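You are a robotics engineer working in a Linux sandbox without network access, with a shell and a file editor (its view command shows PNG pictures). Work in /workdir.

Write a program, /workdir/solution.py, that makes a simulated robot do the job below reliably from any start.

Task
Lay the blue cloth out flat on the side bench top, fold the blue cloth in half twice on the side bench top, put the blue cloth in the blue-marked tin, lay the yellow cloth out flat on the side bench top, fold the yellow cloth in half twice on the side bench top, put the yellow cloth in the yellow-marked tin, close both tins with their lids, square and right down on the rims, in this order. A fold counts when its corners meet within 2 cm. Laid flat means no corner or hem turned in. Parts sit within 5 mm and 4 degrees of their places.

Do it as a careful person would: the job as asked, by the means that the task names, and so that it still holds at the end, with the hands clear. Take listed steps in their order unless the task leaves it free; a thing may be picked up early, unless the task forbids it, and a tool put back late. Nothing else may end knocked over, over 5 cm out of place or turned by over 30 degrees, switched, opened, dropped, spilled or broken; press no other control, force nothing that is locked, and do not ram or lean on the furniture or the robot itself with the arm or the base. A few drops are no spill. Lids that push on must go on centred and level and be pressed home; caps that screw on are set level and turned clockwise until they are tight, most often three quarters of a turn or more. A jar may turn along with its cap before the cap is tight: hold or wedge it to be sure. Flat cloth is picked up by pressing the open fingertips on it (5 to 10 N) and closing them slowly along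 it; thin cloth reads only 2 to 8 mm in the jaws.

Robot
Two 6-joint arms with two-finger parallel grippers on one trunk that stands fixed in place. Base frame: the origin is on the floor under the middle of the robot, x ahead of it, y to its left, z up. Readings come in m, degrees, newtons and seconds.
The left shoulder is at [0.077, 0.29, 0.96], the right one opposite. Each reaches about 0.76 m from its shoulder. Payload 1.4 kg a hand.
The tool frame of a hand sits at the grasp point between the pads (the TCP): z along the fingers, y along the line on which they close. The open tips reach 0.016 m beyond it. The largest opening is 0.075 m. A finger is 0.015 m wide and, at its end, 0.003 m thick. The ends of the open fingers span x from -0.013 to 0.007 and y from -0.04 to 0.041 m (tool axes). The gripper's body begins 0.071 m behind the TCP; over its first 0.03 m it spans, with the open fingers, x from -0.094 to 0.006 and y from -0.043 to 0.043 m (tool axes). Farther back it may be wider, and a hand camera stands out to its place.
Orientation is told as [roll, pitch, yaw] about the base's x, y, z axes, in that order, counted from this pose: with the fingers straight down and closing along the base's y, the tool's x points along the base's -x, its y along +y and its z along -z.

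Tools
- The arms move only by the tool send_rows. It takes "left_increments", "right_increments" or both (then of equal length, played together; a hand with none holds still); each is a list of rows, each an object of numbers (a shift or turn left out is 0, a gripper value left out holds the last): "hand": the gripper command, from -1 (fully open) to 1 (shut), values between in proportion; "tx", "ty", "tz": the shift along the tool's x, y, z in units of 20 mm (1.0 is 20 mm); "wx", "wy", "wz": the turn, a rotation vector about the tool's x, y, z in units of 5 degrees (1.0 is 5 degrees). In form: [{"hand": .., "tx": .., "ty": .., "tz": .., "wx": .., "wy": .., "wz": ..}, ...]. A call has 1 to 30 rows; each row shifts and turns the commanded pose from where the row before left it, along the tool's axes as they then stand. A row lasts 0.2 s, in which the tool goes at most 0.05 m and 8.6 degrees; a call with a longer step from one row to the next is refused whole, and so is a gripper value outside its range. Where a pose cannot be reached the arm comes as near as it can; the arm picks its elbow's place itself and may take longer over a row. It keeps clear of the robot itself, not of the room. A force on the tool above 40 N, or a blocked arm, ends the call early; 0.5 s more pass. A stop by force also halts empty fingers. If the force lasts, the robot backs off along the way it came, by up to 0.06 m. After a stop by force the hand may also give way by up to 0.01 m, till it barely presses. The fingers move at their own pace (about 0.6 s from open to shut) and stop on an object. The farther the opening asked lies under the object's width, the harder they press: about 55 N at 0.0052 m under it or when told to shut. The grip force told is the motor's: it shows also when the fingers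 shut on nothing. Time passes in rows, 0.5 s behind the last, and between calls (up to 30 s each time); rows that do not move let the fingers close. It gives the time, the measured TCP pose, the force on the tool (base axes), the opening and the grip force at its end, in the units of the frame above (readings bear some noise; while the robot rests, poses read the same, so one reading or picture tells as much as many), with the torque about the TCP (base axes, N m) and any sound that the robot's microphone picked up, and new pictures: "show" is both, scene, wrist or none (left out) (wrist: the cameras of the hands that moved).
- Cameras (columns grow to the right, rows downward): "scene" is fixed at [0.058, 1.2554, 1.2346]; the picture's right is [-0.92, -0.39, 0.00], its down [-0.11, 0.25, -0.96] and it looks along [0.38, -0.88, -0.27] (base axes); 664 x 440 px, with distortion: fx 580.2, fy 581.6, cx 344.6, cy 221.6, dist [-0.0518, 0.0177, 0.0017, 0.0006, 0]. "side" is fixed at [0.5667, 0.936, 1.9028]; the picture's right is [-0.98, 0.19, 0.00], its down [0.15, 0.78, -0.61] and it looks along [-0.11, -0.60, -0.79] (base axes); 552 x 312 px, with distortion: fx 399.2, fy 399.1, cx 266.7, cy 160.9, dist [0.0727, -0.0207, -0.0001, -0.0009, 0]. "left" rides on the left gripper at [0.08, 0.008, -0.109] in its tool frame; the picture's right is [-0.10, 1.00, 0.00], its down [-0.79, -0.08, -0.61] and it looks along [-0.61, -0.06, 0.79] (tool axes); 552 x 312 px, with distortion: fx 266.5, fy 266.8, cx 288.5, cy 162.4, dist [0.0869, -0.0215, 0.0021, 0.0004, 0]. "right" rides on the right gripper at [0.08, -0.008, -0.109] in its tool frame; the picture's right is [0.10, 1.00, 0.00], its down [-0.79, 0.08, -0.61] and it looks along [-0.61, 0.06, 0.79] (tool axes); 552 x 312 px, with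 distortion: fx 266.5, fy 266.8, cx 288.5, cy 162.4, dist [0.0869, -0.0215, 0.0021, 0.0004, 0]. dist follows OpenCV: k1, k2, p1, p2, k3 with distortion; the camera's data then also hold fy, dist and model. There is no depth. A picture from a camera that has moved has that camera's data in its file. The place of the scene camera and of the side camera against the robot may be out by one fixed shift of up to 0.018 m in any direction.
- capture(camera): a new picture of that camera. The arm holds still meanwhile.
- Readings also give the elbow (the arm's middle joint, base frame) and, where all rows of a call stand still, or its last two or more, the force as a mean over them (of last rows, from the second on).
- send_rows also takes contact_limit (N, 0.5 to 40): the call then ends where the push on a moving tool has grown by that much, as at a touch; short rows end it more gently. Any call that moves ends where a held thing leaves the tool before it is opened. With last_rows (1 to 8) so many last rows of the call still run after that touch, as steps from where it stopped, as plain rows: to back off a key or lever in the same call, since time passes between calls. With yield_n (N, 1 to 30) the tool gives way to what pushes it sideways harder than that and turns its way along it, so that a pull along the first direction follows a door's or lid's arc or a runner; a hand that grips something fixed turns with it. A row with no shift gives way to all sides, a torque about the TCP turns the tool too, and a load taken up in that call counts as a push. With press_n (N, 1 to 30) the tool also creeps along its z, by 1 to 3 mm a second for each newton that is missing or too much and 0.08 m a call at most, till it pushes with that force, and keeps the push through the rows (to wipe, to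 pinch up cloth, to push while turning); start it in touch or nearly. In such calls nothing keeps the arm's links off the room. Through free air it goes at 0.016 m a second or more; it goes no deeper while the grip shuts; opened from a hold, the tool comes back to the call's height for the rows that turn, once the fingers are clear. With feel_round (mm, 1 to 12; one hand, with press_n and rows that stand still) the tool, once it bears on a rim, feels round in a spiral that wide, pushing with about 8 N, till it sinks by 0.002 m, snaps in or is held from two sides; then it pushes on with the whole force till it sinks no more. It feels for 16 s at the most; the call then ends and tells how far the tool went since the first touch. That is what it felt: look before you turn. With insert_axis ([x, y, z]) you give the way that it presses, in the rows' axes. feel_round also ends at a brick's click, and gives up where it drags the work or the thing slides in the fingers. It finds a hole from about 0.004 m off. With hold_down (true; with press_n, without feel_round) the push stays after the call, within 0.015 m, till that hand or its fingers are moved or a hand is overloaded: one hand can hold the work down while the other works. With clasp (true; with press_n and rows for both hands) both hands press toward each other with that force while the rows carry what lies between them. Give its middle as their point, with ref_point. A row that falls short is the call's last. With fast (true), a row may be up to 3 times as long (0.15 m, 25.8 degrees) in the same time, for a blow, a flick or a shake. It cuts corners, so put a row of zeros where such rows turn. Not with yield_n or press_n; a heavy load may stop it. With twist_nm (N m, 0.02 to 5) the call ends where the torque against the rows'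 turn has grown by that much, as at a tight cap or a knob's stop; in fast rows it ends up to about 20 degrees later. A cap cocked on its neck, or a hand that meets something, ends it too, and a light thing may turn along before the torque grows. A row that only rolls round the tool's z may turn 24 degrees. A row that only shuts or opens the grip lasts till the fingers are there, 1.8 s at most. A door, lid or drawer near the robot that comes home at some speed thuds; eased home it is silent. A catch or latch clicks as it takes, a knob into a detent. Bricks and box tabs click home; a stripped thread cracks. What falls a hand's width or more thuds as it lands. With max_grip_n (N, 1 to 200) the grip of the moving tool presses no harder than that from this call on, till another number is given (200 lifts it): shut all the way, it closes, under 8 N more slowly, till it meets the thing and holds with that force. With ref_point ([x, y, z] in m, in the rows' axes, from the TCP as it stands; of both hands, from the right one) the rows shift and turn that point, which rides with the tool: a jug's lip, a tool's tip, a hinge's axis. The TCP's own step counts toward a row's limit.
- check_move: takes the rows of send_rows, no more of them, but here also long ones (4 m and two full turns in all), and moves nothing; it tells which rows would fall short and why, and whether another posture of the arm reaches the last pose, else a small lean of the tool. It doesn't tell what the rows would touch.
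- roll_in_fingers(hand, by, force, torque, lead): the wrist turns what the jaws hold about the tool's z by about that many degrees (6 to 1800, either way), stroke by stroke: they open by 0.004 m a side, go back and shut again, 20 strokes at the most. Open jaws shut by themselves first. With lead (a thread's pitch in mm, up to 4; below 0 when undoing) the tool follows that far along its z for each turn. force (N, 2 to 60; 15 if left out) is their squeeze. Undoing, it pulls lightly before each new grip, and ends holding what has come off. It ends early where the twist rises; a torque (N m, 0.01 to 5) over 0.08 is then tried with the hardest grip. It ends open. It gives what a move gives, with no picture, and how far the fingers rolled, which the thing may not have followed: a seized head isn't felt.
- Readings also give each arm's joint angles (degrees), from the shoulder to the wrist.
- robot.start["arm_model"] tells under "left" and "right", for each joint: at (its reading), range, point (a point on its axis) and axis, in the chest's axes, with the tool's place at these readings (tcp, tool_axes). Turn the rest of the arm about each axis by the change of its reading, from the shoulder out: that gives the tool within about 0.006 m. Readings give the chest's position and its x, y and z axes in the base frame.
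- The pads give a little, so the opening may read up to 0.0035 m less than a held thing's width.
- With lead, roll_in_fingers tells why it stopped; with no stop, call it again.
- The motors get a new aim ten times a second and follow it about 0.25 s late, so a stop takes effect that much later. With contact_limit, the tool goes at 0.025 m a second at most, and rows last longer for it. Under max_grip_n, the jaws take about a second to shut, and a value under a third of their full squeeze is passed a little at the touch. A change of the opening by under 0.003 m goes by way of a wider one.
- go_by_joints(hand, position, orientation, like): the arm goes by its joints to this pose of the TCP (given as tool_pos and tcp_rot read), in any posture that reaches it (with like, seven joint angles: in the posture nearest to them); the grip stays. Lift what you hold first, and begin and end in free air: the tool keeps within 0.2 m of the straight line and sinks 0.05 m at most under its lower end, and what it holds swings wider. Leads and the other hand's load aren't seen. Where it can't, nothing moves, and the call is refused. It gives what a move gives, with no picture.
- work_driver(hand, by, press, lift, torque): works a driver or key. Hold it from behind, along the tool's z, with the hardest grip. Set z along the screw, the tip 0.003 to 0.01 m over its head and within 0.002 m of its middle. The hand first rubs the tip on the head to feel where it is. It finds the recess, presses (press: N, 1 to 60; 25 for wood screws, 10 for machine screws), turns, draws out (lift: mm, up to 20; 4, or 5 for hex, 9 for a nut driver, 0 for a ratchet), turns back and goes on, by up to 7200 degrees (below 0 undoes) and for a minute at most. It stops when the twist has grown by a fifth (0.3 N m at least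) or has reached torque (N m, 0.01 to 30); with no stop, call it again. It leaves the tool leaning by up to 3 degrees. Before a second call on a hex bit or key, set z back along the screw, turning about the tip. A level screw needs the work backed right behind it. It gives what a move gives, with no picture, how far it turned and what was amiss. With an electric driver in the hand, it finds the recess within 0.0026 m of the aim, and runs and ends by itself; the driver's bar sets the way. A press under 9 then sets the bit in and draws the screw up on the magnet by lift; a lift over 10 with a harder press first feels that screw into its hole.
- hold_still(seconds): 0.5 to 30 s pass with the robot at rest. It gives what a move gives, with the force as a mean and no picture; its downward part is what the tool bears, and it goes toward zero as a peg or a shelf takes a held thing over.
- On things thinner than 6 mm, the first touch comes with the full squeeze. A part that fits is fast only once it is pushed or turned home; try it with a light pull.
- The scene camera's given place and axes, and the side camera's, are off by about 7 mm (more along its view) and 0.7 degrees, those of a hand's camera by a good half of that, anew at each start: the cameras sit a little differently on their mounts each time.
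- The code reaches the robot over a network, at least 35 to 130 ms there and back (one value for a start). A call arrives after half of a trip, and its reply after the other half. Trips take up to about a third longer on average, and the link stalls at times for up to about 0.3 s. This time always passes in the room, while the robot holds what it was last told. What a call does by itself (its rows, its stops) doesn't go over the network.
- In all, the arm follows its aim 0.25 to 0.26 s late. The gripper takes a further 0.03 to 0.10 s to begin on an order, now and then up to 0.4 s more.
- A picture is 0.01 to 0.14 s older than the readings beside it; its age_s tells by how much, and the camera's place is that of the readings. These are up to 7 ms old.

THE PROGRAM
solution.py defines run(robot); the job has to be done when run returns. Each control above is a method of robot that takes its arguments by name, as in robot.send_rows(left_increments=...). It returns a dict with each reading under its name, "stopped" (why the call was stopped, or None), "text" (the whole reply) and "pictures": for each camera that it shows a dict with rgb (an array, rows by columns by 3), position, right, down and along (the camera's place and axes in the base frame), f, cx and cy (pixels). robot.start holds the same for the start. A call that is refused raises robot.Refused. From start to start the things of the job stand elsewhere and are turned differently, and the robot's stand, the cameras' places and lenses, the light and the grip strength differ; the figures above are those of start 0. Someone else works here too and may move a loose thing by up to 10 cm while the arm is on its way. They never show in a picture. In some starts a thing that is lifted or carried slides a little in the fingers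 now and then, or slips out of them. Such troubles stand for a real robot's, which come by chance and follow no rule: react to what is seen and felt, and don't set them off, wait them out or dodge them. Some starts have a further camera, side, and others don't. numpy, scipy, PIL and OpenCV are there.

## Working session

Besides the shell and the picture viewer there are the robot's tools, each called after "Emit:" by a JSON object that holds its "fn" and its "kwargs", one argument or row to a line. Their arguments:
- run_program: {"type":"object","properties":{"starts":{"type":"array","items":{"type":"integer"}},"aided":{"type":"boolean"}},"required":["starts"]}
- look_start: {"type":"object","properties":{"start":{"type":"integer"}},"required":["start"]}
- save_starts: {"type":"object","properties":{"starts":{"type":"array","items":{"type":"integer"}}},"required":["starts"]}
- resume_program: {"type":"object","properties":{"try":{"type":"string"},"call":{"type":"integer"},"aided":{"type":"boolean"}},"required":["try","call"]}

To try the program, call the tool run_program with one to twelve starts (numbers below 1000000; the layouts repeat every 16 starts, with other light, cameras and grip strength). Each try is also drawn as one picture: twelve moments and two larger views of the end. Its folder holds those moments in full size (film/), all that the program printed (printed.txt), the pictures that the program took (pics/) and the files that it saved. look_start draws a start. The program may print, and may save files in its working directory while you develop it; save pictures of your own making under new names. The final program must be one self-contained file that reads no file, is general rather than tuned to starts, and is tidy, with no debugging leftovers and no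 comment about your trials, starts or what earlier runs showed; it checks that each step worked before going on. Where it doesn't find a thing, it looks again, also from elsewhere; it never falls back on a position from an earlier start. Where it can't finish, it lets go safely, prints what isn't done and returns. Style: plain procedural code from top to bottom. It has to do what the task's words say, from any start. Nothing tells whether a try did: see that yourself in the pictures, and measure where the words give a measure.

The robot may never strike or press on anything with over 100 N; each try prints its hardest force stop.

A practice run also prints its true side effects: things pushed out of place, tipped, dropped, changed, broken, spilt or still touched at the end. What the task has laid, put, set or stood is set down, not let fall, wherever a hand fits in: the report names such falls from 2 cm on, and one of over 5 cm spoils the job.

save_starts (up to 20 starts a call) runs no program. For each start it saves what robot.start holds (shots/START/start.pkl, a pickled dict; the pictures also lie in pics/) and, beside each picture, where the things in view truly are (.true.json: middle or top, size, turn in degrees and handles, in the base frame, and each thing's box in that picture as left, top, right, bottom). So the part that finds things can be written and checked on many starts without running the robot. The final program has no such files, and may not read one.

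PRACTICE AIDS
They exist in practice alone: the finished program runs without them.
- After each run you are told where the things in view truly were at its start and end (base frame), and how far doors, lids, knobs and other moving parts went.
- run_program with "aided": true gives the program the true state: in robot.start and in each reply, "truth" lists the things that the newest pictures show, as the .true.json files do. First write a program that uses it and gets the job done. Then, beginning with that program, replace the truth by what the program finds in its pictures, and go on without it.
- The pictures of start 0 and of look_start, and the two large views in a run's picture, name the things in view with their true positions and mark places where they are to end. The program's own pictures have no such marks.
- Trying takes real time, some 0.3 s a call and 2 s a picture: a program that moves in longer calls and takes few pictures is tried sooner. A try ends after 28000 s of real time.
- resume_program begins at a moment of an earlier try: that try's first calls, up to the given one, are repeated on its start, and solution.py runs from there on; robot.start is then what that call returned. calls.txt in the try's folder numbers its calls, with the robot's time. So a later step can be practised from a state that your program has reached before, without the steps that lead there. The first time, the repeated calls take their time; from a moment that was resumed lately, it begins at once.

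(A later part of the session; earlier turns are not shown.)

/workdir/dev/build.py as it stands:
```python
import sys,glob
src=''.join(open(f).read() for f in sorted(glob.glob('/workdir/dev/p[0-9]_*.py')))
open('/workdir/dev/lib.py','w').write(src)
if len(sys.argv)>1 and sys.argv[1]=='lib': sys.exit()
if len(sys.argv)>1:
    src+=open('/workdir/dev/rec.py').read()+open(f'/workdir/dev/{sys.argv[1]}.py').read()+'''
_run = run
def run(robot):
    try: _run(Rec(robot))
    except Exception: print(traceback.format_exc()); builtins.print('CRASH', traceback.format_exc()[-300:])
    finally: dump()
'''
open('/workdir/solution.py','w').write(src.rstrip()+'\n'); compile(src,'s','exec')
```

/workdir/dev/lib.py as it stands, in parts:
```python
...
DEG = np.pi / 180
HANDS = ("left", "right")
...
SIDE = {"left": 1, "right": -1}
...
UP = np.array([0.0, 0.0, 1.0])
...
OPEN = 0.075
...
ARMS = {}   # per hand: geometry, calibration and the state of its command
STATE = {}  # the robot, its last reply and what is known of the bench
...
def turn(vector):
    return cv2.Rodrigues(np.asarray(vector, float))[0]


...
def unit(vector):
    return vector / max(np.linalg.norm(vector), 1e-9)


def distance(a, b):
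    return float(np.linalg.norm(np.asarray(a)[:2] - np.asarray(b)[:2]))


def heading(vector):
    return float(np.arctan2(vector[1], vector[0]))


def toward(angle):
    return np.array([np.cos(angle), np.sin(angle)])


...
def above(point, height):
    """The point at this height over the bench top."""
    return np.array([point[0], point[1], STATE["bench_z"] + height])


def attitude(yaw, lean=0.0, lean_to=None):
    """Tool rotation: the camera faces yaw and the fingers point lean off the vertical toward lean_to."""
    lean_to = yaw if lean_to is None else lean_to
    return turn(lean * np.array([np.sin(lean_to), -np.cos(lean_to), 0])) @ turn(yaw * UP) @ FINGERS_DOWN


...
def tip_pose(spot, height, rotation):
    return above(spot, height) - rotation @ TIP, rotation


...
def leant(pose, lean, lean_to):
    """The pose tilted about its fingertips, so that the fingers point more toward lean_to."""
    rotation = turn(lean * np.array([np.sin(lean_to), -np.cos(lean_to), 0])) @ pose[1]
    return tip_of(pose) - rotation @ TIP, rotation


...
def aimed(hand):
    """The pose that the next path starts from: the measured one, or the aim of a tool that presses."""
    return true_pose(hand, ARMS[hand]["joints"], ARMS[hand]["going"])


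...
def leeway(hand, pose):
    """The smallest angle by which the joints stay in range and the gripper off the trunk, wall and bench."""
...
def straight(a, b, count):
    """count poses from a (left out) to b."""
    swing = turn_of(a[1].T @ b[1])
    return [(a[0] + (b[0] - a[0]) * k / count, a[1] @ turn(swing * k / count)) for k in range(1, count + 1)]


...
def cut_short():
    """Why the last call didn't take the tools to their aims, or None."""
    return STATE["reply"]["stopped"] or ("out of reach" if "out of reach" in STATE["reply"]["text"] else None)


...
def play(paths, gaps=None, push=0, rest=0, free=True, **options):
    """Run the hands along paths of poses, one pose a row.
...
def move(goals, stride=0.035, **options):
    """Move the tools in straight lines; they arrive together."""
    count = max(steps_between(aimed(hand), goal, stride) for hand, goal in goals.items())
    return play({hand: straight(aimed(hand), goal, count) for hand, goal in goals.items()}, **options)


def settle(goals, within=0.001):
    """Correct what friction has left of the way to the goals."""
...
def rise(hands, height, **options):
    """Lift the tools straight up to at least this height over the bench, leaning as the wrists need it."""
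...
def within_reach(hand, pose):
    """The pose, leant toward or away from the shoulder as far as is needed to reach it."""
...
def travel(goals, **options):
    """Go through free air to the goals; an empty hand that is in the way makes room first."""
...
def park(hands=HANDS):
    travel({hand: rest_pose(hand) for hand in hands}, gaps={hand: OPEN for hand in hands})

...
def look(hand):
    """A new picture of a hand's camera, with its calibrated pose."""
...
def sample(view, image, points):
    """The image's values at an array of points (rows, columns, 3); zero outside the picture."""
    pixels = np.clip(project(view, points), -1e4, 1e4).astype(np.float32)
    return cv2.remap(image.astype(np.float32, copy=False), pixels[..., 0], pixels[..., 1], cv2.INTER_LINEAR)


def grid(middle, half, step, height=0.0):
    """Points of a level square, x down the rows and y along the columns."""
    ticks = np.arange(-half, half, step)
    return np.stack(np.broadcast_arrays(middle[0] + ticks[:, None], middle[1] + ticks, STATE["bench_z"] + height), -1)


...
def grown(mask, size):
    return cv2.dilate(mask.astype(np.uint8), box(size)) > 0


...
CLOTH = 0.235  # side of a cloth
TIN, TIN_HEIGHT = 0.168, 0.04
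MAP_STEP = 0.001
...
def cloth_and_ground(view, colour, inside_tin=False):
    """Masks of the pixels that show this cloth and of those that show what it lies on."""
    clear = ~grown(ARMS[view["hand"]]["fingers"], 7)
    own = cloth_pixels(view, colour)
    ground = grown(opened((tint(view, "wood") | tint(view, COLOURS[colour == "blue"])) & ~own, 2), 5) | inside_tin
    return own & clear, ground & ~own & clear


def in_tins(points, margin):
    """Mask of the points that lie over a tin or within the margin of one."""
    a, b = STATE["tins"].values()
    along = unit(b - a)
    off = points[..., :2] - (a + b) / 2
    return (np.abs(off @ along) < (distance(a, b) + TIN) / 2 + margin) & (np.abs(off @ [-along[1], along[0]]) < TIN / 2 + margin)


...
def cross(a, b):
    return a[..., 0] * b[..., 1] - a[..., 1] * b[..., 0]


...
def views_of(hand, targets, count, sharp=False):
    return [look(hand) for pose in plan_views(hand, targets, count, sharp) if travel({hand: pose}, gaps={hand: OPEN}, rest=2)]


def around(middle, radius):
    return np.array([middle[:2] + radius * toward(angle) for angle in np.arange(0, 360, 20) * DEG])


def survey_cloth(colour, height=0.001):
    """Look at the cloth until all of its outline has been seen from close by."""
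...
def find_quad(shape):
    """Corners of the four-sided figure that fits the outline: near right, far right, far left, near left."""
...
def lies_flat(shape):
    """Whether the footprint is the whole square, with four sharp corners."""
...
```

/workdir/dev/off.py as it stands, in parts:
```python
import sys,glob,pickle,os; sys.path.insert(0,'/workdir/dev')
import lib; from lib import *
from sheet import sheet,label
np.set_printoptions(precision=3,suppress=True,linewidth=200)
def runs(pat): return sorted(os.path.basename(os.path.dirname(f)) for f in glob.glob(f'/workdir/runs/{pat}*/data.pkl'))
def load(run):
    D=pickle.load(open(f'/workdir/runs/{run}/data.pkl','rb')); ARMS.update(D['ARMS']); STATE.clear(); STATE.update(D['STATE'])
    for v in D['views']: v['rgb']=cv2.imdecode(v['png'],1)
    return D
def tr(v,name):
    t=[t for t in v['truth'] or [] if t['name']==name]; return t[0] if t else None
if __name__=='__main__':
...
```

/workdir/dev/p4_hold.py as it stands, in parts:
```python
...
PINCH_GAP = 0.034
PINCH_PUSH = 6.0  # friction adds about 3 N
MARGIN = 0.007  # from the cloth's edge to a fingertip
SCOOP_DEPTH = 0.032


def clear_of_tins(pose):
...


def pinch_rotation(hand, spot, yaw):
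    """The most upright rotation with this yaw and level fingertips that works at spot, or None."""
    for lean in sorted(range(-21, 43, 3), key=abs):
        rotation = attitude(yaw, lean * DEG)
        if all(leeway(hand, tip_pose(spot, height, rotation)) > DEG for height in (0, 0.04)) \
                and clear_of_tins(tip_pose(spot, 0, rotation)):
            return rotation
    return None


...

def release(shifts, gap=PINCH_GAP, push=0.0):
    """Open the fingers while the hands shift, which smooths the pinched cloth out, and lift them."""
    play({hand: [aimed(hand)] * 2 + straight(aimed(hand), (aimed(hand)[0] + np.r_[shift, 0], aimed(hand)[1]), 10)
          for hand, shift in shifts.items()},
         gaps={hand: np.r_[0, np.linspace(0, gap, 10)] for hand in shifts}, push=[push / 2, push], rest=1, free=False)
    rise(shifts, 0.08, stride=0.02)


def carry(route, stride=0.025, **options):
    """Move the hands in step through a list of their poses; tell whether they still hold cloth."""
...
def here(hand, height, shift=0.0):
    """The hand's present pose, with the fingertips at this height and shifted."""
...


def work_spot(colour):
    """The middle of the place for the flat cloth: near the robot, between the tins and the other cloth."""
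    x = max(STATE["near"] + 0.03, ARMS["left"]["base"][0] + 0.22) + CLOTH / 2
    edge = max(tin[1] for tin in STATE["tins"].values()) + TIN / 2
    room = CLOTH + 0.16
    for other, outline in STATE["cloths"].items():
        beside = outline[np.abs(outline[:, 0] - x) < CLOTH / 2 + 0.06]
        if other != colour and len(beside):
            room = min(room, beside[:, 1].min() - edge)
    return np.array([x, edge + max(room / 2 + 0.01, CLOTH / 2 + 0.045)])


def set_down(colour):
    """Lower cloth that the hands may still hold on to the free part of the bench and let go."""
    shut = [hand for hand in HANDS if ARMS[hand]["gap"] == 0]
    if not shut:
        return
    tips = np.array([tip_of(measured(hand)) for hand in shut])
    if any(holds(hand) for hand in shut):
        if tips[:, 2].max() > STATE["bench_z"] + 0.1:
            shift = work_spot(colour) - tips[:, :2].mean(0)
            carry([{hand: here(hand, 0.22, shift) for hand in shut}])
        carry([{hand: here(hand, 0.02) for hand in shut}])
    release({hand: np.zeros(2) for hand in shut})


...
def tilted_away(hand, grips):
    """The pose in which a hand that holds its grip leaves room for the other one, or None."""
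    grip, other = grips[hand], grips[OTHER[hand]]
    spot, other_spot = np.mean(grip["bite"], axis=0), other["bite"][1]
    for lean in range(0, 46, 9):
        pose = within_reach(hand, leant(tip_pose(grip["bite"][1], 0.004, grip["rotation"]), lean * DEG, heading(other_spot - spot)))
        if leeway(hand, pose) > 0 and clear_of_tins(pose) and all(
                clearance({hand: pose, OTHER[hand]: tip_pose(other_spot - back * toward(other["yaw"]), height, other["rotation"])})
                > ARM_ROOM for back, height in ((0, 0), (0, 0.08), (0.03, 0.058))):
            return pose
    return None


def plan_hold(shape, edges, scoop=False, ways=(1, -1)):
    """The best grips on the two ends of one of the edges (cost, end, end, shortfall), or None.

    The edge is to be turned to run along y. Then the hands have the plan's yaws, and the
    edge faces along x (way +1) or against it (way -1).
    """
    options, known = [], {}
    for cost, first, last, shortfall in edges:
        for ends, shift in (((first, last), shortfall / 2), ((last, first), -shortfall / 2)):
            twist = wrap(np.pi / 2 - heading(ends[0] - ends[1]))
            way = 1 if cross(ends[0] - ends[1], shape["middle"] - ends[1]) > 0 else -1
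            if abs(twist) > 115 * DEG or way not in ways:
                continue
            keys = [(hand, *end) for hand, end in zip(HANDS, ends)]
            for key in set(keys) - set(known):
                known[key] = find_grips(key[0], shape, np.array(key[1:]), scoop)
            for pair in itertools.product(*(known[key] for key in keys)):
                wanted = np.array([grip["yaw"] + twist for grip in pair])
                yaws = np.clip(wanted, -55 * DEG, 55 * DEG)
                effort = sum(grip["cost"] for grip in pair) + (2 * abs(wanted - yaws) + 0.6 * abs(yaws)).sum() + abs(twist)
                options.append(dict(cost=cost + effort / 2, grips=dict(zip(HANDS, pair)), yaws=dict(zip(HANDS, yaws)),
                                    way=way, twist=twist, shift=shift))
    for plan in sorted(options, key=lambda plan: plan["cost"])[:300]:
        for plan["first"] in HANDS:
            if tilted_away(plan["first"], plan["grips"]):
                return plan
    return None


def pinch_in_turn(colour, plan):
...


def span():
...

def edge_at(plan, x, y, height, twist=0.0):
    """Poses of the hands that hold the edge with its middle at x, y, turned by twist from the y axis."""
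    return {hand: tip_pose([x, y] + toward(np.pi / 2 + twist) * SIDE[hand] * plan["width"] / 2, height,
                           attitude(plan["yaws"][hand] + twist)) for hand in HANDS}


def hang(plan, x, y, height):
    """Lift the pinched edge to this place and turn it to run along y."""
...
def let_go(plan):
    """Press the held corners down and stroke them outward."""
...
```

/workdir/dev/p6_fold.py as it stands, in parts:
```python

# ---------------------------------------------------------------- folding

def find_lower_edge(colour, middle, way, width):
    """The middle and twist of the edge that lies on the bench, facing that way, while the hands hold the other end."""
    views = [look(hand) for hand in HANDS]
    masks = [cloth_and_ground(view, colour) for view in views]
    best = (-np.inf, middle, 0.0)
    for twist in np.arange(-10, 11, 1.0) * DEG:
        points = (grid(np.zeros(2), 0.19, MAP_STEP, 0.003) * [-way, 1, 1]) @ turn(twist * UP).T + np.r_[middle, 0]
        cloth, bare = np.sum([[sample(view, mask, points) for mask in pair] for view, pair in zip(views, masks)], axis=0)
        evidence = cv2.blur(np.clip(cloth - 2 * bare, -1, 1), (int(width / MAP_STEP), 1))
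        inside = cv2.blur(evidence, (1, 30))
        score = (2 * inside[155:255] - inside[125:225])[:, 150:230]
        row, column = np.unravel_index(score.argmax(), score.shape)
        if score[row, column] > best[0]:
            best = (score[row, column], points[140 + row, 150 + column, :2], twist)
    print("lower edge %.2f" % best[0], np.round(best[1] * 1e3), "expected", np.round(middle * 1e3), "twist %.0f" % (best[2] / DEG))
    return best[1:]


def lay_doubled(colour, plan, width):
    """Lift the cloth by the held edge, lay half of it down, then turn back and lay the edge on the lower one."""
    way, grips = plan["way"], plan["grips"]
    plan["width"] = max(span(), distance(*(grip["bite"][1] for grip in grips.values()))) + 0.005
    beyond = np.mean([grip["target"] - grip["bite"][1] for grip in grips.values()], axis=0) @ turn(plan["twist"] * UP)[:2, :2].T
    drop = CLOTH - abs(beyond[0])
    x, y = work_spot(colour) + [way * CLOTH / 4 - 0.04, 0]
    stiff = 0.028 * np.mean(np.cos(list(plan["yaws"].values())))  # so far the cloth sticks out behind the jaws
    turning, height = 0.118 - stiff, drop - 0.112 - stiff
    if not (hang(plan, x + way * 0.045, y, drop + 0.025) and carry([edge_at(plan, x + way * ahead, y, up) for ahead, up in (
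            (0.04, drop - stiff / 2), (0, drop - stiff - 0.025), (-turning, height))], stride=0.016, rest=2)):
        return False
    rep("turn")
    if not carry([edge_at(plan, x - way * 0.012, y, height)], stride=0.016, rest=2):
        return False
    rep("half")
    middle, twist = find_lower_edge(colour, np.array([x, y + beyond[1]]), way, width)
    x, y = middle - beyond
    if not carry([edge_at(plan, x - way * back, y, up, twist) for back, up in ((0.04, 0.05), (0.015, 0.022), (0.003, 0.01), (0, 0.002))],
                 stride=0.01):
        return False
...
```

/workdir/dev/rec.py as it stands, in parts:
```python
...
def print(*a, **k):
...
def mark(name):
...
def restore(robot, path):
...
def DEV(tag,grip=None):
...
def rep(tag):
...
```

View /workdir/view/a.png

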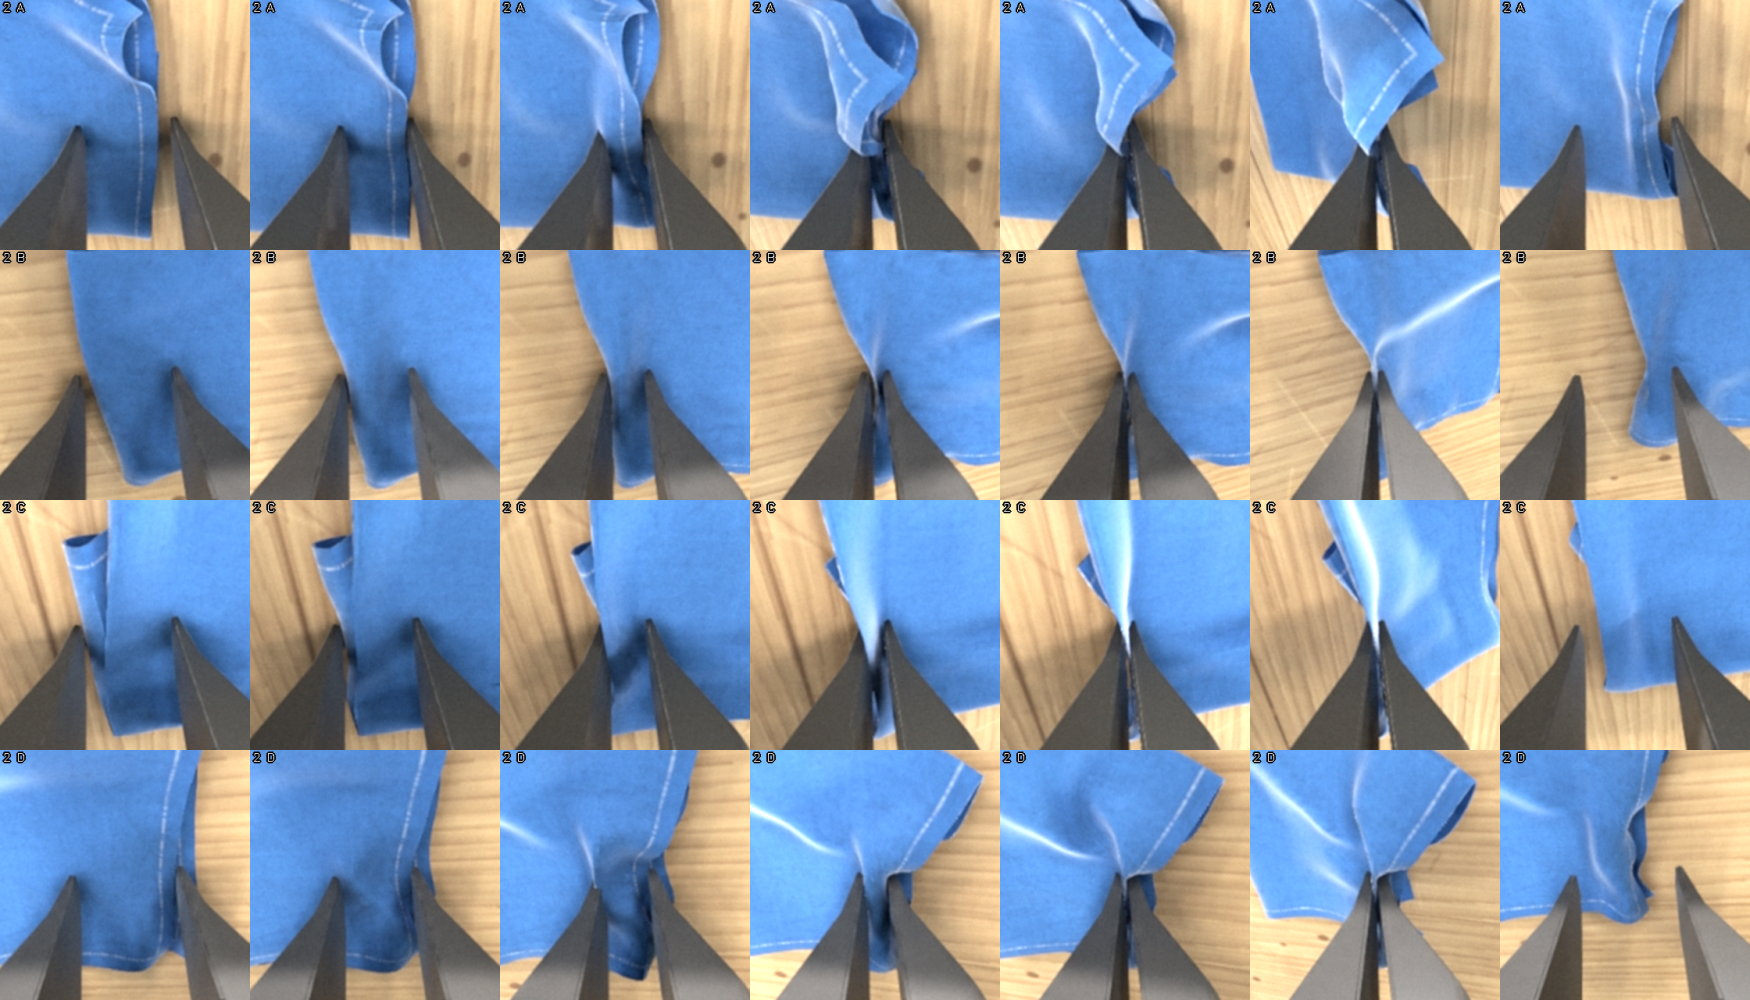

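```bash
cd /workdir
python3 - <<'E'
import json,glob,numpy as np
for s in range(16):
    T={}
    for f in glob.glob(f'shots/{s}/**/*.true.json',recursive=True):
        d=json.load(open(f)); d=d if isinstance(d,list) else d.get('things',d)
        for t in d: T[t['name']+(str(round(t['middle'][0],1)) if 'lid' in t['name'] else '')]=t
    y=T['yellow cloth']; b=T['blue cloth']; c=np.array(y['own_corners'])
    print(s,'tin',T['blue-marked tin']['top'][:2],'blue',b['middle'][:2],'yel',y['middle'][:2],c[:,:2].min(0),'lids',[t['middle'][:2] for k,t in sorted(T.items()) if 'lid' in k])
print([t for k,t in T.items() if 'lid' in k][0]); print(T['strapped tin pair']); print(y)
E
```

```text
Traceback (most recent call last):
  File "<stdin>", line 6, in <module>
KeyError: 'middle'
```

```bash
cd /workdir; python3 - <<'E'
import json,glob,numpy as np
for s in range(16):
    T={}
    for f in glob.glob(f'shots/{s}/**/*.true.json',recursive=True):
        d=json.load(open(f)); d=d if isinstance(d,list) else d.get('things',d)
        for t in d: T[t['name']+(str(round(t['middle'][0],1)) if t['name']=='square tin lid' else '')]=t
    y=T['yellow cloth']; b=T['blue cloth']; c=np.array(y['own_corners'])
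    print(s,'tin',T['blue-marked tin']['top'][:2],'blue',b['middle'][:2],'yel',y['middle'][:2],c[:,:2].min(0),'lids',[t['middle'][:2] for k,t in sorted(T.items()) if 'tin lid' in k])
print([{a:b for a,b in t.items() if a!='box'} for k,t in T.items() if 'lid' in k or 'pair' in k])
E
```

```text
Traceback (most recent call last):
  File "<stdin>", line 6, in <module>
KeyError: 'middle'
```

```bash
cd /workdir; python3 - <<'E'
import json,glob,numpy as np
P=lambda t:t.get('middle',t.get('top'))
for s in range(16):
    T={}
    for f in glob.glob(f'shots/{s}/**/*.true.json',recursive=True):
        d=json.load(open(f)); d=d if isinstance(d,list) else d.get('things',d)
        for t in d:
            if P(t): T[t['name']+(str(round(P(t)[0],1)) if 'lid' in t['name'] else '')]=t
    y=T['yellow cloth']; b=T['blue cloth']; c=np.array(y['own_corners'])
    print(s,'tin',np.round(P(T['blue-marked tin'])[:2],2),'blue',np.round(P(b)[:2],2),'yel',np.round(P(y)[:2],2),c[:,:2].min(0).round(2),'lids',[np.round(P(t)[:2],2).tolist() for k,t in sorted(T.items()) if 'tin lid' in k])
print([{a:b for a,b in t.items() if a!='box'} for k,t in T.items() if 'lid' in k or 'pair' in k])
E
```

```text
Traceback (most recent call last):
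  File "<stdin>", line 9, in <module>
KeyError: 'yellow cloth'
```

```bash
cd /workdir; ls shots | tr '\n' ' '; f=$(find shots -name '*side*.true.json' | head -1); echo $f; head -c 700 $f
```

```text
0 1 10 11 12 13 14 15 2 3 4 5 6 7 8 9 shots/3/pics/000_side.true.json
{"time_s": 0.0, "things": [{"name": "blue cloth", "centre": [0.424, 0.277, 0.746], "corners": [[0.45, 0.131, 0.749], [0.445, 0.373, 0.731], [0.38, 0.375, 0.731], [0.396, 0.158, 0.742]], "top_z": 0.779, "own_corners": [[0.38, 0.375, 0.731], [0.444, 0.299, 0.731], [0.45, 0.131, 0.749], [0.364, 0.331, 0.731]], "lies_open": 0.36, "box": [241, 85, 265, 125]}, {"name": "side bench top", "top": [0.534, -0.04, 0.73], "size": [1.0, 0.508], "yaw": -90.0}, {"name": "blue-marked tin", "top": [0.404, -0.22, 0.733], "size": [0.154, 0.154], "yaw": -90.0}, {"name": "yellow cloth", "centre": [0.658, 0.287, 0.741], "corners": [[0.763, 0.213, 0.731], [0.744, 0.356, 0.731], [0.542, 0.34, 0.734], [0.585, 0.28, 0
```

```bash
cd /workdir; python3 - <<'E'
import json,glob,numpy as np
P=lambda t:t.get('centre',t.get('top'))
for s in range(16):
    T={}
    for f in glob.glob(f'shots/{s}/**/*.true.json',recursive=True):
        for t in json.load(open(f))['things']:
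            if P(t): T[t['name']+(str(round(P(t)[0],1)) if 'lid' in t['name'] else '')]=t
    y=T['yellow cloth']; b=T['blue cloth']; c=np.array(y['corners'])
    print(s,'tin',np.round(P(T['blue-marked tin'])[:2],2),'blue',np.round(P(b)[:2],2),'yel',np.round(P(y)[:2],2),c[:,:2].min(0).round(2),'lids',[np.round(P(t)[:2],2).tolist() for k,t in sorted(T.items()) if 'tin lid' in k])
print([{a:b for a,b in t.items() if a!='box'} for k,t in T.items() if 'lid' in k or 'pair' in k])
E
```

```text
0 tin [ 0.4  -0.22] blue [0.39 0.29] yel [0.63 0.31] [0.54 0.23] lids [[0.4, -0.43], [0.64, -0.43]]
1 tin [ 0.4  -0.17] blue [0.36 0.35] yel [0.64 0.29] [0.53 0.2 ] lids [[0.4, -0.37], [0.67, -0.36]]
2 tin [ 0.35 -0.22] blue [0.31 0.23] yel [0.54 0.34] [0.43 0.3 ] lids [[0.4, -0.42], [0.64, -0.42]]
3 tin [ 0.4  -0.22] blue [0.42 0.28] yel [0.66 0.29] [0.54 0.21] lids [[0.42, -0.43], [0.67, -0.43]]
4 tin [ 0.3  -0.17] blue [0.26 0.27] yel [0.51 0.28] [0.41 0.24] lids [[0.28, -0.38], [0.58, -0.37]]
5 tin [ 0.3  -0.22] blue [0.34 0.3 ] yel [0.55 0.31] [0.43 0.28] lids [[0.29, -0.44], [0.56, -0.44]]
6 tin [ 0.4  -0.32] blue [0.39 0.22] yel [0.57 0.17] [0.51 0.09] lids [[0.4, -0.52], [0.64, -0.52]]
7 tin [ 0.35 -0.22] blue [0.32 0.34] yel [0.6  0.32] [0.49 0.26] lids [[0.34, -0.42], [0.62, -0.42]]
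8 tin [ 0.3  -0.22] blue [0.33 0.23] yel [0.51 0.24] [0.4 0.2] lids [[0.3, -0.44], [0.56, -0.43]]
9 tin [ 0.4  -0.27] blue [0.43 0.18] yel [0.67 0.22] [0.57 0.14] lids [[0.38, -0.49], [0.65, -0.47]]
10 tin [ 0.35 -0.22] blue [0.31 0.22] yel [0.49 0.26] [0.38 0.23] lids [[0.33, -0.42], [0.58, -0.43]]
11 tin [ 0.4  -0.32] blue [0.43 0.16] yel [0.65 0.15] [0.55 0.11] lids [[0.4, -0.53], [0.65, -0.51]]
12 tin [ 0.35 -0.22] blue [0.38 0.24] yel [0.58 0.27] [0.48 0.19] lids [[0.33, -0.42], [0.55, -0.42]]
13 tin [ 0.4  -0.32] blue [0.44 0.18] yel [0.66 0.2 ] [0.54 0.16] lids [[0.38, -0.54], [0.61, -0.54]]
14 tin [ 0.35 -0.17] blue [0.39 0.36] yel [0.6 0.3] [0.5  0.22] lids [[0.38, -0.39], [0.61, -0.38]]
15 tin [ 0.35 -0.22] blue [0.36 0.28] yel [0.52 0.3 ] [0.42 0.22] lids [[0.34, -0.43], [0.59, -0.42]]
[{'name': 'square tin lid', 'centre': [0.339, -0.428, 0.747], 'size': [0.177, 0.177, 0.035], 'yaw': -82.0, 'tilt': 0, 'foot_top_z': [0.73, 0.765]}, {'name': 'square tin lid', 'centre': [0.587, -0.415, 0.747], 'size': [0.177, 0.177, 0.035], 'yaw': -88.0, 'tilt': 0, 'foot_top_z': [0.73, 0.765]}, {'name': 'strapped tin pair', 'centre': [0.445, -0.22, 0.75], 'size': [0.167, 0.348, 0.04], 'yaw': -90.0, 'tilt': 0, 'foot_top_z': [0.73, 0.77]}]
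```

```bash
cd /workdir; python3 - <<'E'
s=open('dev/p4_hold.py').read()
a=s.index('def pinch_rotation'); b=s.index('def release(')
s=s[:a]+'''def closing_pose(grip, part, height=0.0):
    """The pose when the jaws have shut by this part.

    Two fingers on the cloth close evenly and pinch up its top layer. In a scoop the inner finger
    stays and pins all layers, and the hand tilts to keep the outer one on the bench, under their hems.
    """
    outer, inner = grip["bite"]
    if not grip["layers"]:
        return tip_pose((outer + inner) / 2, height, grip["rotation"])
    gap = distance(outer, inner) * (1 - part)
    tilt = min(np.arctan2(0.001 + 0.00065 * grip["layers"], gap), 15 * DEG)
    pose = tip_pose(inner + (outer - inner) * (1 - part) / 2, height + np.sin(tilt) * gap / 2, grip["rotation"])
    return leant(pose, tilt, heading(inner - outer))


def find_bite(grip, mask):
    """The places (outer, inner) of the two fingertips nearest to the grip's target, or None."""
    points, target = grip["points"], grip["target"]
    across = toward(grip["yaw"] + np.pi / 2)
    if grip["layers"]:
        strip = (points[mask & (np.abs(cross(points - target, across)) < 0.008)] - target) @ across
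        if len(strip) < 600:
            return None
        way = -np.sign(strip.mean())
        edge = target + way * across * np.percentile(way * strip, 99)
        return edge + way * across * 0.012, edge - way * across * (grip["gap"] - 0.003)
    depth = ndimage.distance_transform_edt(mask) * MAP_STEP
    rows, columns = np.round(across * grip["gap"] / 2 / MAP_STEP).astype(int)
    room = np.minimum(np.roll(depth, (rows, columns), (0, 1)), np.roll(depth, (-rows, -columns), (0, 1)))
    spot = points.reshape(-1, 2)[np.where(room >= MARGIN, np.linalg.norm(points - target, axis=2), 1).argmin()]
    if distance(spot, target) > 0.025 + grip["gap"] / 2:
        return None
    return sorted([spot + across * grip["gap"] / 2, spot - across * grip["gap"] / 2], key=lambda tip: distance(tip, target))


def make_grip(hand, shape, target, yaw, layers=0):
    """The most upright pinch with this yaw next to the target (a scoop, if layers are given), or None."""
    row, column = np.round((target - shape["points"][0, 0]) / MAP_STEP).astype(int)
    near = np.s_[max(row - 90, 0):row + 90, max(column - 90, 0):column + 90]
    grip = dict(points=shape["points"][near], mask=shape["mask"][near], target=target, yaw=yaw, gap=PINCH_GAP, layers=layers)
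    grip["bite"] = find_bite(grip, grip["mask"])
    if grip["bite"] is None or in_tins(np.array(grip["bite"]), 0.022).any():
        return None
    for lean in sorted(range(-21, 43, 3), key=abs):
        grip.update(rotation=attitude(yaw, lean * DEG), cost=abs(lean * DEG) + distance(grip["bite"][0], target) / 0.02)
        poses = closing_pose(grip, 1), closing_pose(grip, 0, 0.04)
        if all(leeway(hand, pose) > DEG for pose in poses) and clear_of_tins(poses[0]):
            return grip
    return None


def find_grips(hand, shape, target):
    """All ways for the hand to pinch the cloth next to the target."""
    yaws = heading(target - ARMS[hand]["base"][:2]) + np.arange(-105, 106, 15) * DEG
    return [grip for yaw in yaws if (grip := make_grip(hand, shape, target, yaw))]


def holds(hand):
    return STATE["reply"][hand + "_finger_gap"] > 0.0004


def approach(hand, colour, grip):
    """Look at the place from close by and bring the open fingertips just over it."""
    rotation, spot = grip["rotation"], np.mean(grip["bite"], axis=0)
    if not (travel({hand: within_reach(hand, tip_pose(spot, 0.08, rotation))}, gaps={hand: OPEN})
            and move({hand: within_reach(hand, tip_pose(spot - 0.03 * toward(grip["yaw"]), 0.058, rotation))}, rest=2)):
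        return False
    view = look(hand)
    level = np.dstack([grip["points"], np.full(grip["mask"].shape, STATE["bench_z"] + 0.001)])
    own, bare = (sample(view, mask, level) > 0.5 for mask in cloth_and_ground(view, colour))
    bite = find_bite(grip, grown(grip["mask"], 41 if grip["layers"] else 5) & ~bare & (grip["mask"] | own))
    if bite is None or distance(np.mean(bite, axis=0), spot) > 0.025:
        print("the cloth isn't where it was seen")
        return False
    grip["bite"] = bite
    high, low = closing_pose(grip, 0, 0.05), closing_pose(grip, 0, 0.018)
    play({hand: straight(aimed(hand), high, 2) + straight(high, low, 3)}, gaps={hand: distance(*bite)}, rest=2)
    settle({hand: low}, 0.002)
    return not cut_short()


def shut_on(grips):
    """Press the fingertips down and shut them slowly; return the hands that got nothing, open and lifted again."""
    parts = np.linspace(0, 1, 11).repeat(2)  # the jaws don't follow steps of under 3 mm
    push = PINCH_PUSH + 3 * any(grip["layers"] for grip in grips.values())
    paths = {hand: straight(aimed(hand), closing_pose(grip, 0), 5) + [closing_pose(grip, part) for part in parts]
             for hand, grip in grips.items()}
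    gaps = {hand: distance(*grip["bite"]) * np.r_[np.ones(5), 1 - parts] for hand, grip in grips.items()}
    done = play(paths, gaps, push=[0, 0, 0, 0, 0, push / 2, push], rest=3, free=False)
    for _ in range(4):  # a ply that slides in the closing jaws ends the call
        if done or "left the tool" not in cut_short():
            break
        k = max(5, min(np.abs(gaps[hand] - STATE["reply"][hand + "_finger_gap"]).argmin() for hand in grips))
        done = play({hand: paths[hand][k:] for hand in grips}, {hand: gaps[hand][k:] for hand in grips}, push=push, rest=3, free=False)
    for hand in grips:
        DEV(hand, grips[hand])
    if done:
        move({hand: here(hand, 0.012) for hand in grips}, stride=0.005, rest=2)
    missed = [hand for hand in grips if not (done and holds(hand))]
    if missed:
        play({hand: [closing_pose(grips[hand], part, 0.001 * grips[hand]["layers"]) for part in (1, 1, 0.8, 0.6, 0.4, 0.2, 0)] for hand in missed},
             {hand: gaps[hand][0] * np.r_[0, np.linspace(0, 1, 6)] for hand in missed}, push=PINCH_PUSH / 3 * done, free=False)
        rise(missed, 0.06, stride=0.02)
    return missed


def pinch(colour, grips):
    """Pinch the cloth with one hand or with both at once, trying again with a wider bite where it fails."""
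    missed = list(grips)
    for _ in range(3):
        if not all(approach(hand, colour, grips[hand]) for hand in missed):
            return False
        missed = shut_on({hand: grips[hand] for hand in missed})
        if not missed:
            return all(holds(hand) for hand in grips)
        for hand in missed:
            grips[hand]["gap"] += 0.007
    return False


'''+s[b:]
s=s.replace('SCOOP_DEPTH = 0.032\n','').replace('def plan_hold(shape, edges, scoop=False, ways','def plan_hold(shape, edges, ways').replace('np.array(key[1:]), scoop)','np.array(key[1:]))')
a=s.index('def work_spot'); b=s.index('def set_down')
s=s[:a]+'''def work_spot(colour, depth=CLOTH, wanted=0.02):
    """The middle of a place for cloth of this depth: near the robot, between the tins and the other cloth."""
    x = max(STATE["near"] + 0.03, ARMS["left"]["base"][0] + 0.22) + depth / 2
    lowest = max(tin[1] for tin in STATE["tins"].values()) + TIN / 2 + CLOTH / 2 + 0.045
    y = max(wanted, lowest + 0.035)
    for other, outline in STATE["cloths"].items():
        beside = outline[np.abs(outline[:, 0] - x) < depth / 2 + 0.04]
        if other != colour and len(beside):
            y = min(y, beside[:, 1].min() - CLOTH / 2 - 0.04)
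    return np.array([x, max(y, lowest)])


'''+s[b:]
s=s.replace('''    spot, other_spot = np.mean(grip["bite"], axis=0), other["bite"][1]''','''    spot, other_spot = np.mean(grip["bite"], axis=0), np.mean(other["bite"], axis=0)''').replace('tip_pose(grip["bite"][1], 0.004, grip["rotation"])','tip_pose(spot, 0.006, grip["rotation"])')
open('dev/p4_hold.py','w').write(s)
open('dev/p6_fold.py','w').write('''

# ---------------------------------------------------------------- folding

def outline_corners(shape):
    """The outline's farthest points along its diagonals: near right, far right, far left, near left."""
    quad = find_quad(shape)
    ways = [unit(quad[k] - quad[k - 1]) + unit(quad[k] - quad[(k + 1) % 4]) for k in range(4)]
    return np.array([shape["outline"][(shape["outline"] @ way).argmax()] for way in ways])


def find_lower_corners(colour, expected):
    """The corners (left, right) of the hem that has come to lie on the bench, and how clearly they show."""
    corners, scores = [], []
    for hand in HANDS:
        view = look(hand)
        points = grid(expected + [0, SIDE[hand] * CLOTH / 2], 0.09, MAP_STEP, 0.002)[:, ::-SIDE[hand]]
        cloth, bare = (cv2.blur(sample(view, mask, points), (20, 20)) for mask in cloth_and_ground(view, colour))
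        score = cloth[50:-30, 50:-30] + (bare[30:-50, 50:-30] + bare[50:-30, 30:-50]) / 2
        row, column = np.unravel_index(score.argmax(), score.shape)
        corners.append(points[40 + row, 40 + column, :2])
        scores.append(score.max())
    print("lower corners", np.round(np.array(corners) * 1e3).tolist(), np.round(scores, 2), "expected", np.round(expected * 1e3))
    return np.array(corners), min(scores)


def first_fold(colour, shape):
    """Lift the cloth by its near corners, lay the lower half down, turn back and lay the held hem on the lower one."""
    corners = outline_corners(shape)
    plan = plan_hold(shape, [(0, corners[0], corners[3], 0)], ways=[-1])
    if plan is None or not pinch_in_turn(colour, plan):
        return False
    rep("pinched")
    plan["width"] = span() + 0.007
    beyond = np.mean([grip["target"] - np.mean(grip["bite"], axis=0) for grip in plan["grips"].values()], axis=0)
    beyond = turn(plan["twist"] * UP)[:2, :2] @ beyond
    drop, back = CLOTH + beyond[0], -18 * DEG
    x, y = work_spot(colour, CLOTH / 2, 0.08) - [CLOTH / 4 - 0.01, 0]
    if not hang(plan, x - 0.03, y, drop + 0.025):
        return False
    for _ in range(3):
        if not carry([edge_at(plan, x + ahead, y, drop + up, 0, back) for ahead, up in (
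                (-0.03, 0.02), (-0.025, -0.005), (0.005, -0.04), (0.045, -0.085))], stride=0.016, rest=2):
            return False
        lower, score = find_lower_corners(colour, np.array([x, y]) + beyond)
        rep("landed")
        if score > 1.6 and abs(distance(*lower) - CLOTH) < 0.018:
            break
    else:
        return False
    twist = heading(lower[0] - lower[1]) - np.pi / 2
    route = [edge_at(plan, *(lower.mean(0) - [0, beyond[1]] + toward(twist) * ahead), up, twist, lean) for ahead, up, lean in (
        (0.07, drop - 0.108, back), (0.108, drop - 0.143, back), (0.085, drop - 0.135, back / 2), (0.04 - beyond[0], 0.055, 0),
        (0.016 - beyond[0], 0.022, 0), (0.005 - beyond[0], 0.01, 0), (0.003 - beyond[0], 0.002, 0))]
    if not carry(route, stride=0.012):
        return False
    rep("over")
    let_go(plan)
    rep("fold1")
    return True


def lift_edge(hand, colour, shape, first, last, layers):
    """Scoop up the edge between two corners with all its layers; return the grip, or None."""
    yaw = heading(last - first)
    yaw -= np.pi * np.round((yaw - heading(first - ARMS[hand]["base"][:2])) / np.pi)
    grip = make_grip(hand, shape, 0.55 * first + 0.45 * last, yaw, layers)
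    for _ in range(3 if grip else 0):
        if not pinch(colour, {hand: grip}):
            return None
        outer, inner = grip["bite"]
        inward = unit(inner - outer)
        if not carry([{hand: here(hand, 0.05, inward * 0.02)}], stride=0.012, rest=2):
            return None
        view = look(hand)
        strip = np.array([[above(outer + inward * depth + unit(first - last) * aside, 0.001) for depth in np.arange(0.012, 0.034, 0.002)]
                          for aside in np.arange(-0.02, 0.04, 0.002)])
        cloth, bare = (sample(view, mask, strip).mean() for mask in cloth_and_ground(view, colour))
        print("left behind: cloth %.2f bare %.2f gap %.1f" % (cloth, bare, STATE["reply"][hand + "_finger_gap"] * 1e3))
        rep("lifted")
        if STATE["reply"][hand + "_finger_gap"] > {2: 0.00195, 4: 0.0031}[layers]:
            return grip
        carry([{hand: tip_pose(inner + inward * 0.006, 0.005, grip["rotation"])}], stride=0.012)
        release({hand: -inward * 0.015})
    return None


def second_fold(colour, shape):
    """Turn the right half over on to the left one; the hand rolls so that the hems unfold as it lets go."""
    corners = outline_corners(shape)
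    grip = lift_edge("left", colour, shape, corners[0], corners[1], 2)
    if grip is None:
        return False
    start = grip["bite"][1]
    way = unit(corners[3] - corners[0])
    length = 2 * ((corners[0] + corners[3]) / 2 - start) @ way + 0.006
    rotation = attitude(heading(way) - np.pi / 2)
    route = [{"left": leant(tip_pose(start + way * ahead, up, rotation), roll * DEG, heading(-way))} for ahead, up, roll in (
        (0.055, 0.075, 5), (length / 2, 0.088, 20), (length - 0.055, 0.078, 35), (length - 0.022, 0.052, 45),
        (length - 0.004, 0.025, 45), (length, 0.01, 45), (length + 0.022, 0.03, 45), (length + 0.022, 0.08, 10))]
    if not carry(route[:-2], stride=0.012, rest=1):
        return False
    rep("over")
    move({"left": here("left", 0.016)}, gaps={"left": 0.02}, rest=2, free=False)
    carry(route[-2:], stride=0.012)
    rep("fold2")
    return True


def stow(colour, shape):
    """Take the folded cloth by its open long edge and trail it into its tin."""
    corners = outline_corners(shape)
    park(["left"])
    if lift_edge("right", colour, shape, corners[3], corners[0], 4) is None:
        return False
    tin = STATE["tins"][colour]
    route = [{"right": leant(tip_pose(tin + [-0.005, aside], up, attitude(0)), roll * DEG, -np.pi / 2)} for aside, up, roll in (
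        (-0.035, 0.165, 10), (-0.035, 0.095, 10), (-0.02, 0.07, 15), (0.018, 0.03, 20), (0.027, 0.01, 20))]
    if not carry([{"right": here("right", 0.09, [0.03, 0])}, {"right": here("right", 0.165, [0.04, 0])}, route[0]], stride=0.02, rest=3):
        return False
    rep("hang")
    look("right")
    if not carry(route[1:], stride=0.012, rest=1):
        return False
    rep("in")
    look("right")
    move({"right": here("right", 0.014, [0, 0.008])}, gaps={"right": 0.022}, stride=0.004, rest=2, free=False)
    move({"right": here("right", 0.04, [0, 0.012])}, stride=0.01, free=False)
    rise(["right"], 0.09)
    rep("stowed")
    return True
''')
s=open('dev/p4_hold.py').read()
s=s.replace('def edge_at(plan, x, y, height, twist=0.0):','def edge_at(plan, x, y, height, twist=0.0, lean=0.0):').replace('''    return {hand: tip_pose([x, y] + toward(np.pi / 2 + twist) * SIDE[hand] * plan["width"] / 2, height,
                           attitude(plan["yaws"][hand] + twist)) for hand in HANDS}''','''    return {hand: leant(tip_pose([x, y] + toward(np.pi / 2 + twist) * SIDE[hand] * plan["width"] / 2, height,
                                 attitude(plan["yaws"][hand] + twist)), lean, twist) for hand in HANDS}''')
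open('dev/p4_hold.py','w').write(s)
E
cat > dev/x_fold.py <<'E'

def run(robot):
    restore(robot,'011_start2/mark_185.pkl'); colour='blue'
    shape=survey_cloth(colour); rep('flat'); lies_flat(shape)
    print(first_fold(colour,shape))
    park(['right']); STATE['shape']=shape=survey_cloth(colour); print(np.round(outline_corners(shape)*1e3).tolist()); mark('fold1')
    print(second_fold(colour,shape))
    STATE['shape']=shape=survey_cloth(colour); print(np.round(outline_corners(shape)*1e3).tolist()); mark('fold2')
    print(stow(colour,shape)); views_of('right',around(STATE['tins'][colour],0.08),2)
E
python3 dev/build.py x_fold
```

```text
(no output)
```

Emit:
{"fn": "resume_program", "kwargs": {
  "try": "011_start2",
  "call": 185,
  "aided": true
}}

```text
start 2: the program ran to its end; ended at 547 s after 142 calls; force stops 0; side effects: none; picture: runs/033_start2/film.png
truly, at the start (base frame, m): blue cloth middle [0.307, 0.226, 0.745], its own corners [[0.269, 0.335, 0.731], [0.321, 0.257, 0.731], [0.359, 0.08, 0.731], [0.24, 0.247, 0.733]], 42% lying open; side bench top top [0.484, -0.04, 0.73], turned -90.0 degrees; blue-marked tin top [0.354, -0.22, 0.733], turned -90.0 degrees; yellow cloth middle [0.537, 0.342, 0.744], its own corners [[0.426, 0.349, 0.731], [0.479, 0.336, 0.731], [0.64, 0.364, 0.731], [0.564, 0.425, 0.731]], 31% lying open; yellow-marked tin top [0.536, -0.22, 0.733], turned -90.0 degrees; square tin lid middle [0.396, -0.425, 0.747], turned -178.0 degrees; square tin lid middle [0.645, -0.42, 0.747], turned 7.0 degrees; strapped tin pair middle [0.445, -0.22, 0.75], turned -90.0 degrees
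truly, at the end (base frame, m): blue cloth middle [0.351, 0.134, 0.739], its own corners [[0.382, 0.175, 0.731], [0.33, 0.043, 0.74], [0.331, 0.043, 0.743], [0.374, 0.256, 0.731]], 36% lying open; side bench top top [0.484, -0.04, 0.73], turned -90.0 degrees; blue-marked tin top [0.354, -0.22, 0.733], turned -90.0 degrees; yellow cloth middle [0.537, 0.342, 0.744], its own corners [[0.426, 0.349, 0.731], [0.479, 0.336, 0.731], [0.64, 0.364, 0.731], [0.564, 0.425, 0.731]], 31% lying open; yellow-marked tin top [0.536, -0.22, 0.733], turned -90.0 degrees; square tin lid middle [0.396, -0.425, 0.747], turned -178.0 degrees; square tin lid middle [0.645, -0.42, 0.747], turned 7.0 degrees; strapped tin pair middle [0.445, -0.22, 0.75], turned -90.0 degrees
```

```bash
cd /workdir; R=$(ls runs | tail -1); dev/L $R . 200; ls runs/$R/*.pkl; python3 dev/off.py $R "cam!='scene' and i>7 and ('survey' not in tag or i%3==0)" 4 420
```

```text
== 033_start2
[11] flat top 18 [[484, 207, 3], [497, -32, 1], [263, -48, 1], [264, 180, 1]] 0.95 []
[11] flat? area 1.01 hem 0.88 corners 2 [232 235 240 237.] [10 9 3 12.]
[17] move cut short: stopped in row 23 (left hand): the held thing left the tool
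[19] pinch left [0.27 0.17] yaw -1 lean 3 corner 3 off 5 F 12 gap 1.8
[29] move cut short: stopped in row 19 (right hand): the held thing left the tool
[31] pinch right [ 0.27 -0.05] yaw 5 lean 0 corner 2 off 33 F 9 gap 1.3
[33] pinched top 32 [[469, 214, 2], [471, -28, 1], [254, -18, 24], [269, 176, 4]] 0.85 [[267, 154, 4, 0.0018], [280, -15, 12, 0.0013]]
[37] lower corners [[301.0, 170.0], [295.0, -13.0]] [1.82 1.58] expected [283 74.]
[38] landed top 165 [[375, 168, 3], [274, 1, 1], [311, -11, 161], [333, 184, 139]] 0.3 [[335, 163, 150, 0.0018], [333, -6, 142, 0.0013]]
[41] lower corners [[292.0, 171.0], [291.0, -11.0]] [1.81 1.58] expected [283 74.]
[42] landed top 162 [[367, 172, 1], [270, 2, 1], [313, -9, 158], [333, 185, 136]] 0.31 [[335, 164, 148, 0.0018], [335, -5, 139, 0.0013]]
[45] lower corners [[293.0, 171.0], [291.0, -12.0]] [1.81 1.58] expected [283 74.]
[46] landed top 164 [[368, 174, 1], [272, 0, 1], [313, -9, 160], [332, 184, 134]] 0.31 [[334, 164, 147, 0.0018], [335, -5, 141, 0.0013]]
[46] False
[59] [[267.0, 13.0], [372.0, 25.0], [372.0, 248.0], [275.0, 145.0]]
[68] pinch left [0.31 0.02] yaw 6 lean 0 corner 1 off 20 F 8 gap 2.1
[71] left behind: cloth 0.00 bare 0.95 gap 1.8
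[72] lifted top 74 [[374, 178, 1], [292, 43, 42], [285, 79, 50], [371, 251, 1]] 0.32 [[307, 67, 50, 0.0018]]
[78] the cloth isn't where it was seen
[78] False
[88] [[260.0, 30.0], [348.0, 38.0], [373.0, 245.0], [263.0, 146.0]]
[99] pinch right [0.26 0.09] yaw 88 lean 0 corner 2 off 41 F 11 gap 1.8
[102] left behind: cloth 0.00 bare 0.78 gap 1.8
[103] lifted top 63 [[370, 176, 1], [264, 37, 34], [298, 50, 30], [372, 251, 1]] 0.33 [[291, 91, 49, 0.0018]]
[113] pinch right [0.26 0.09] yaw 88 lean 0 corner 2 off 43 F 12 gap 1.8
[116] left behind: cloth 0.00 bare 0.80 gap 1.8
[117] lifted top 69 [[370, 176, 1], [293, 49, 19], [296, 50, 18], [369, 249, 1]] 0.3 [[309, 89, 47, 0.0018]]
[128] move cut short: stopped in row 25 (right hand): the held thing left the tool
[130] pinch right [0.26 0.09] yaw 88 lean 0 corner 2 off 55 F 12 gap 2.6
[133] left behind: cloth 0.00 bare 0.78 gap 2.6
[134] lifted top 74 [[372, 179, 1], [324, 44, 60], [338, 55, 51], [366, 258, 1]] 0.29 [[331, 89, 50, 0.0026]]
[137] False
runs/033_start2/data.pkl
runs/033_start2/mark_245.pkl
runs/033_start2/mark_274.pkl
```

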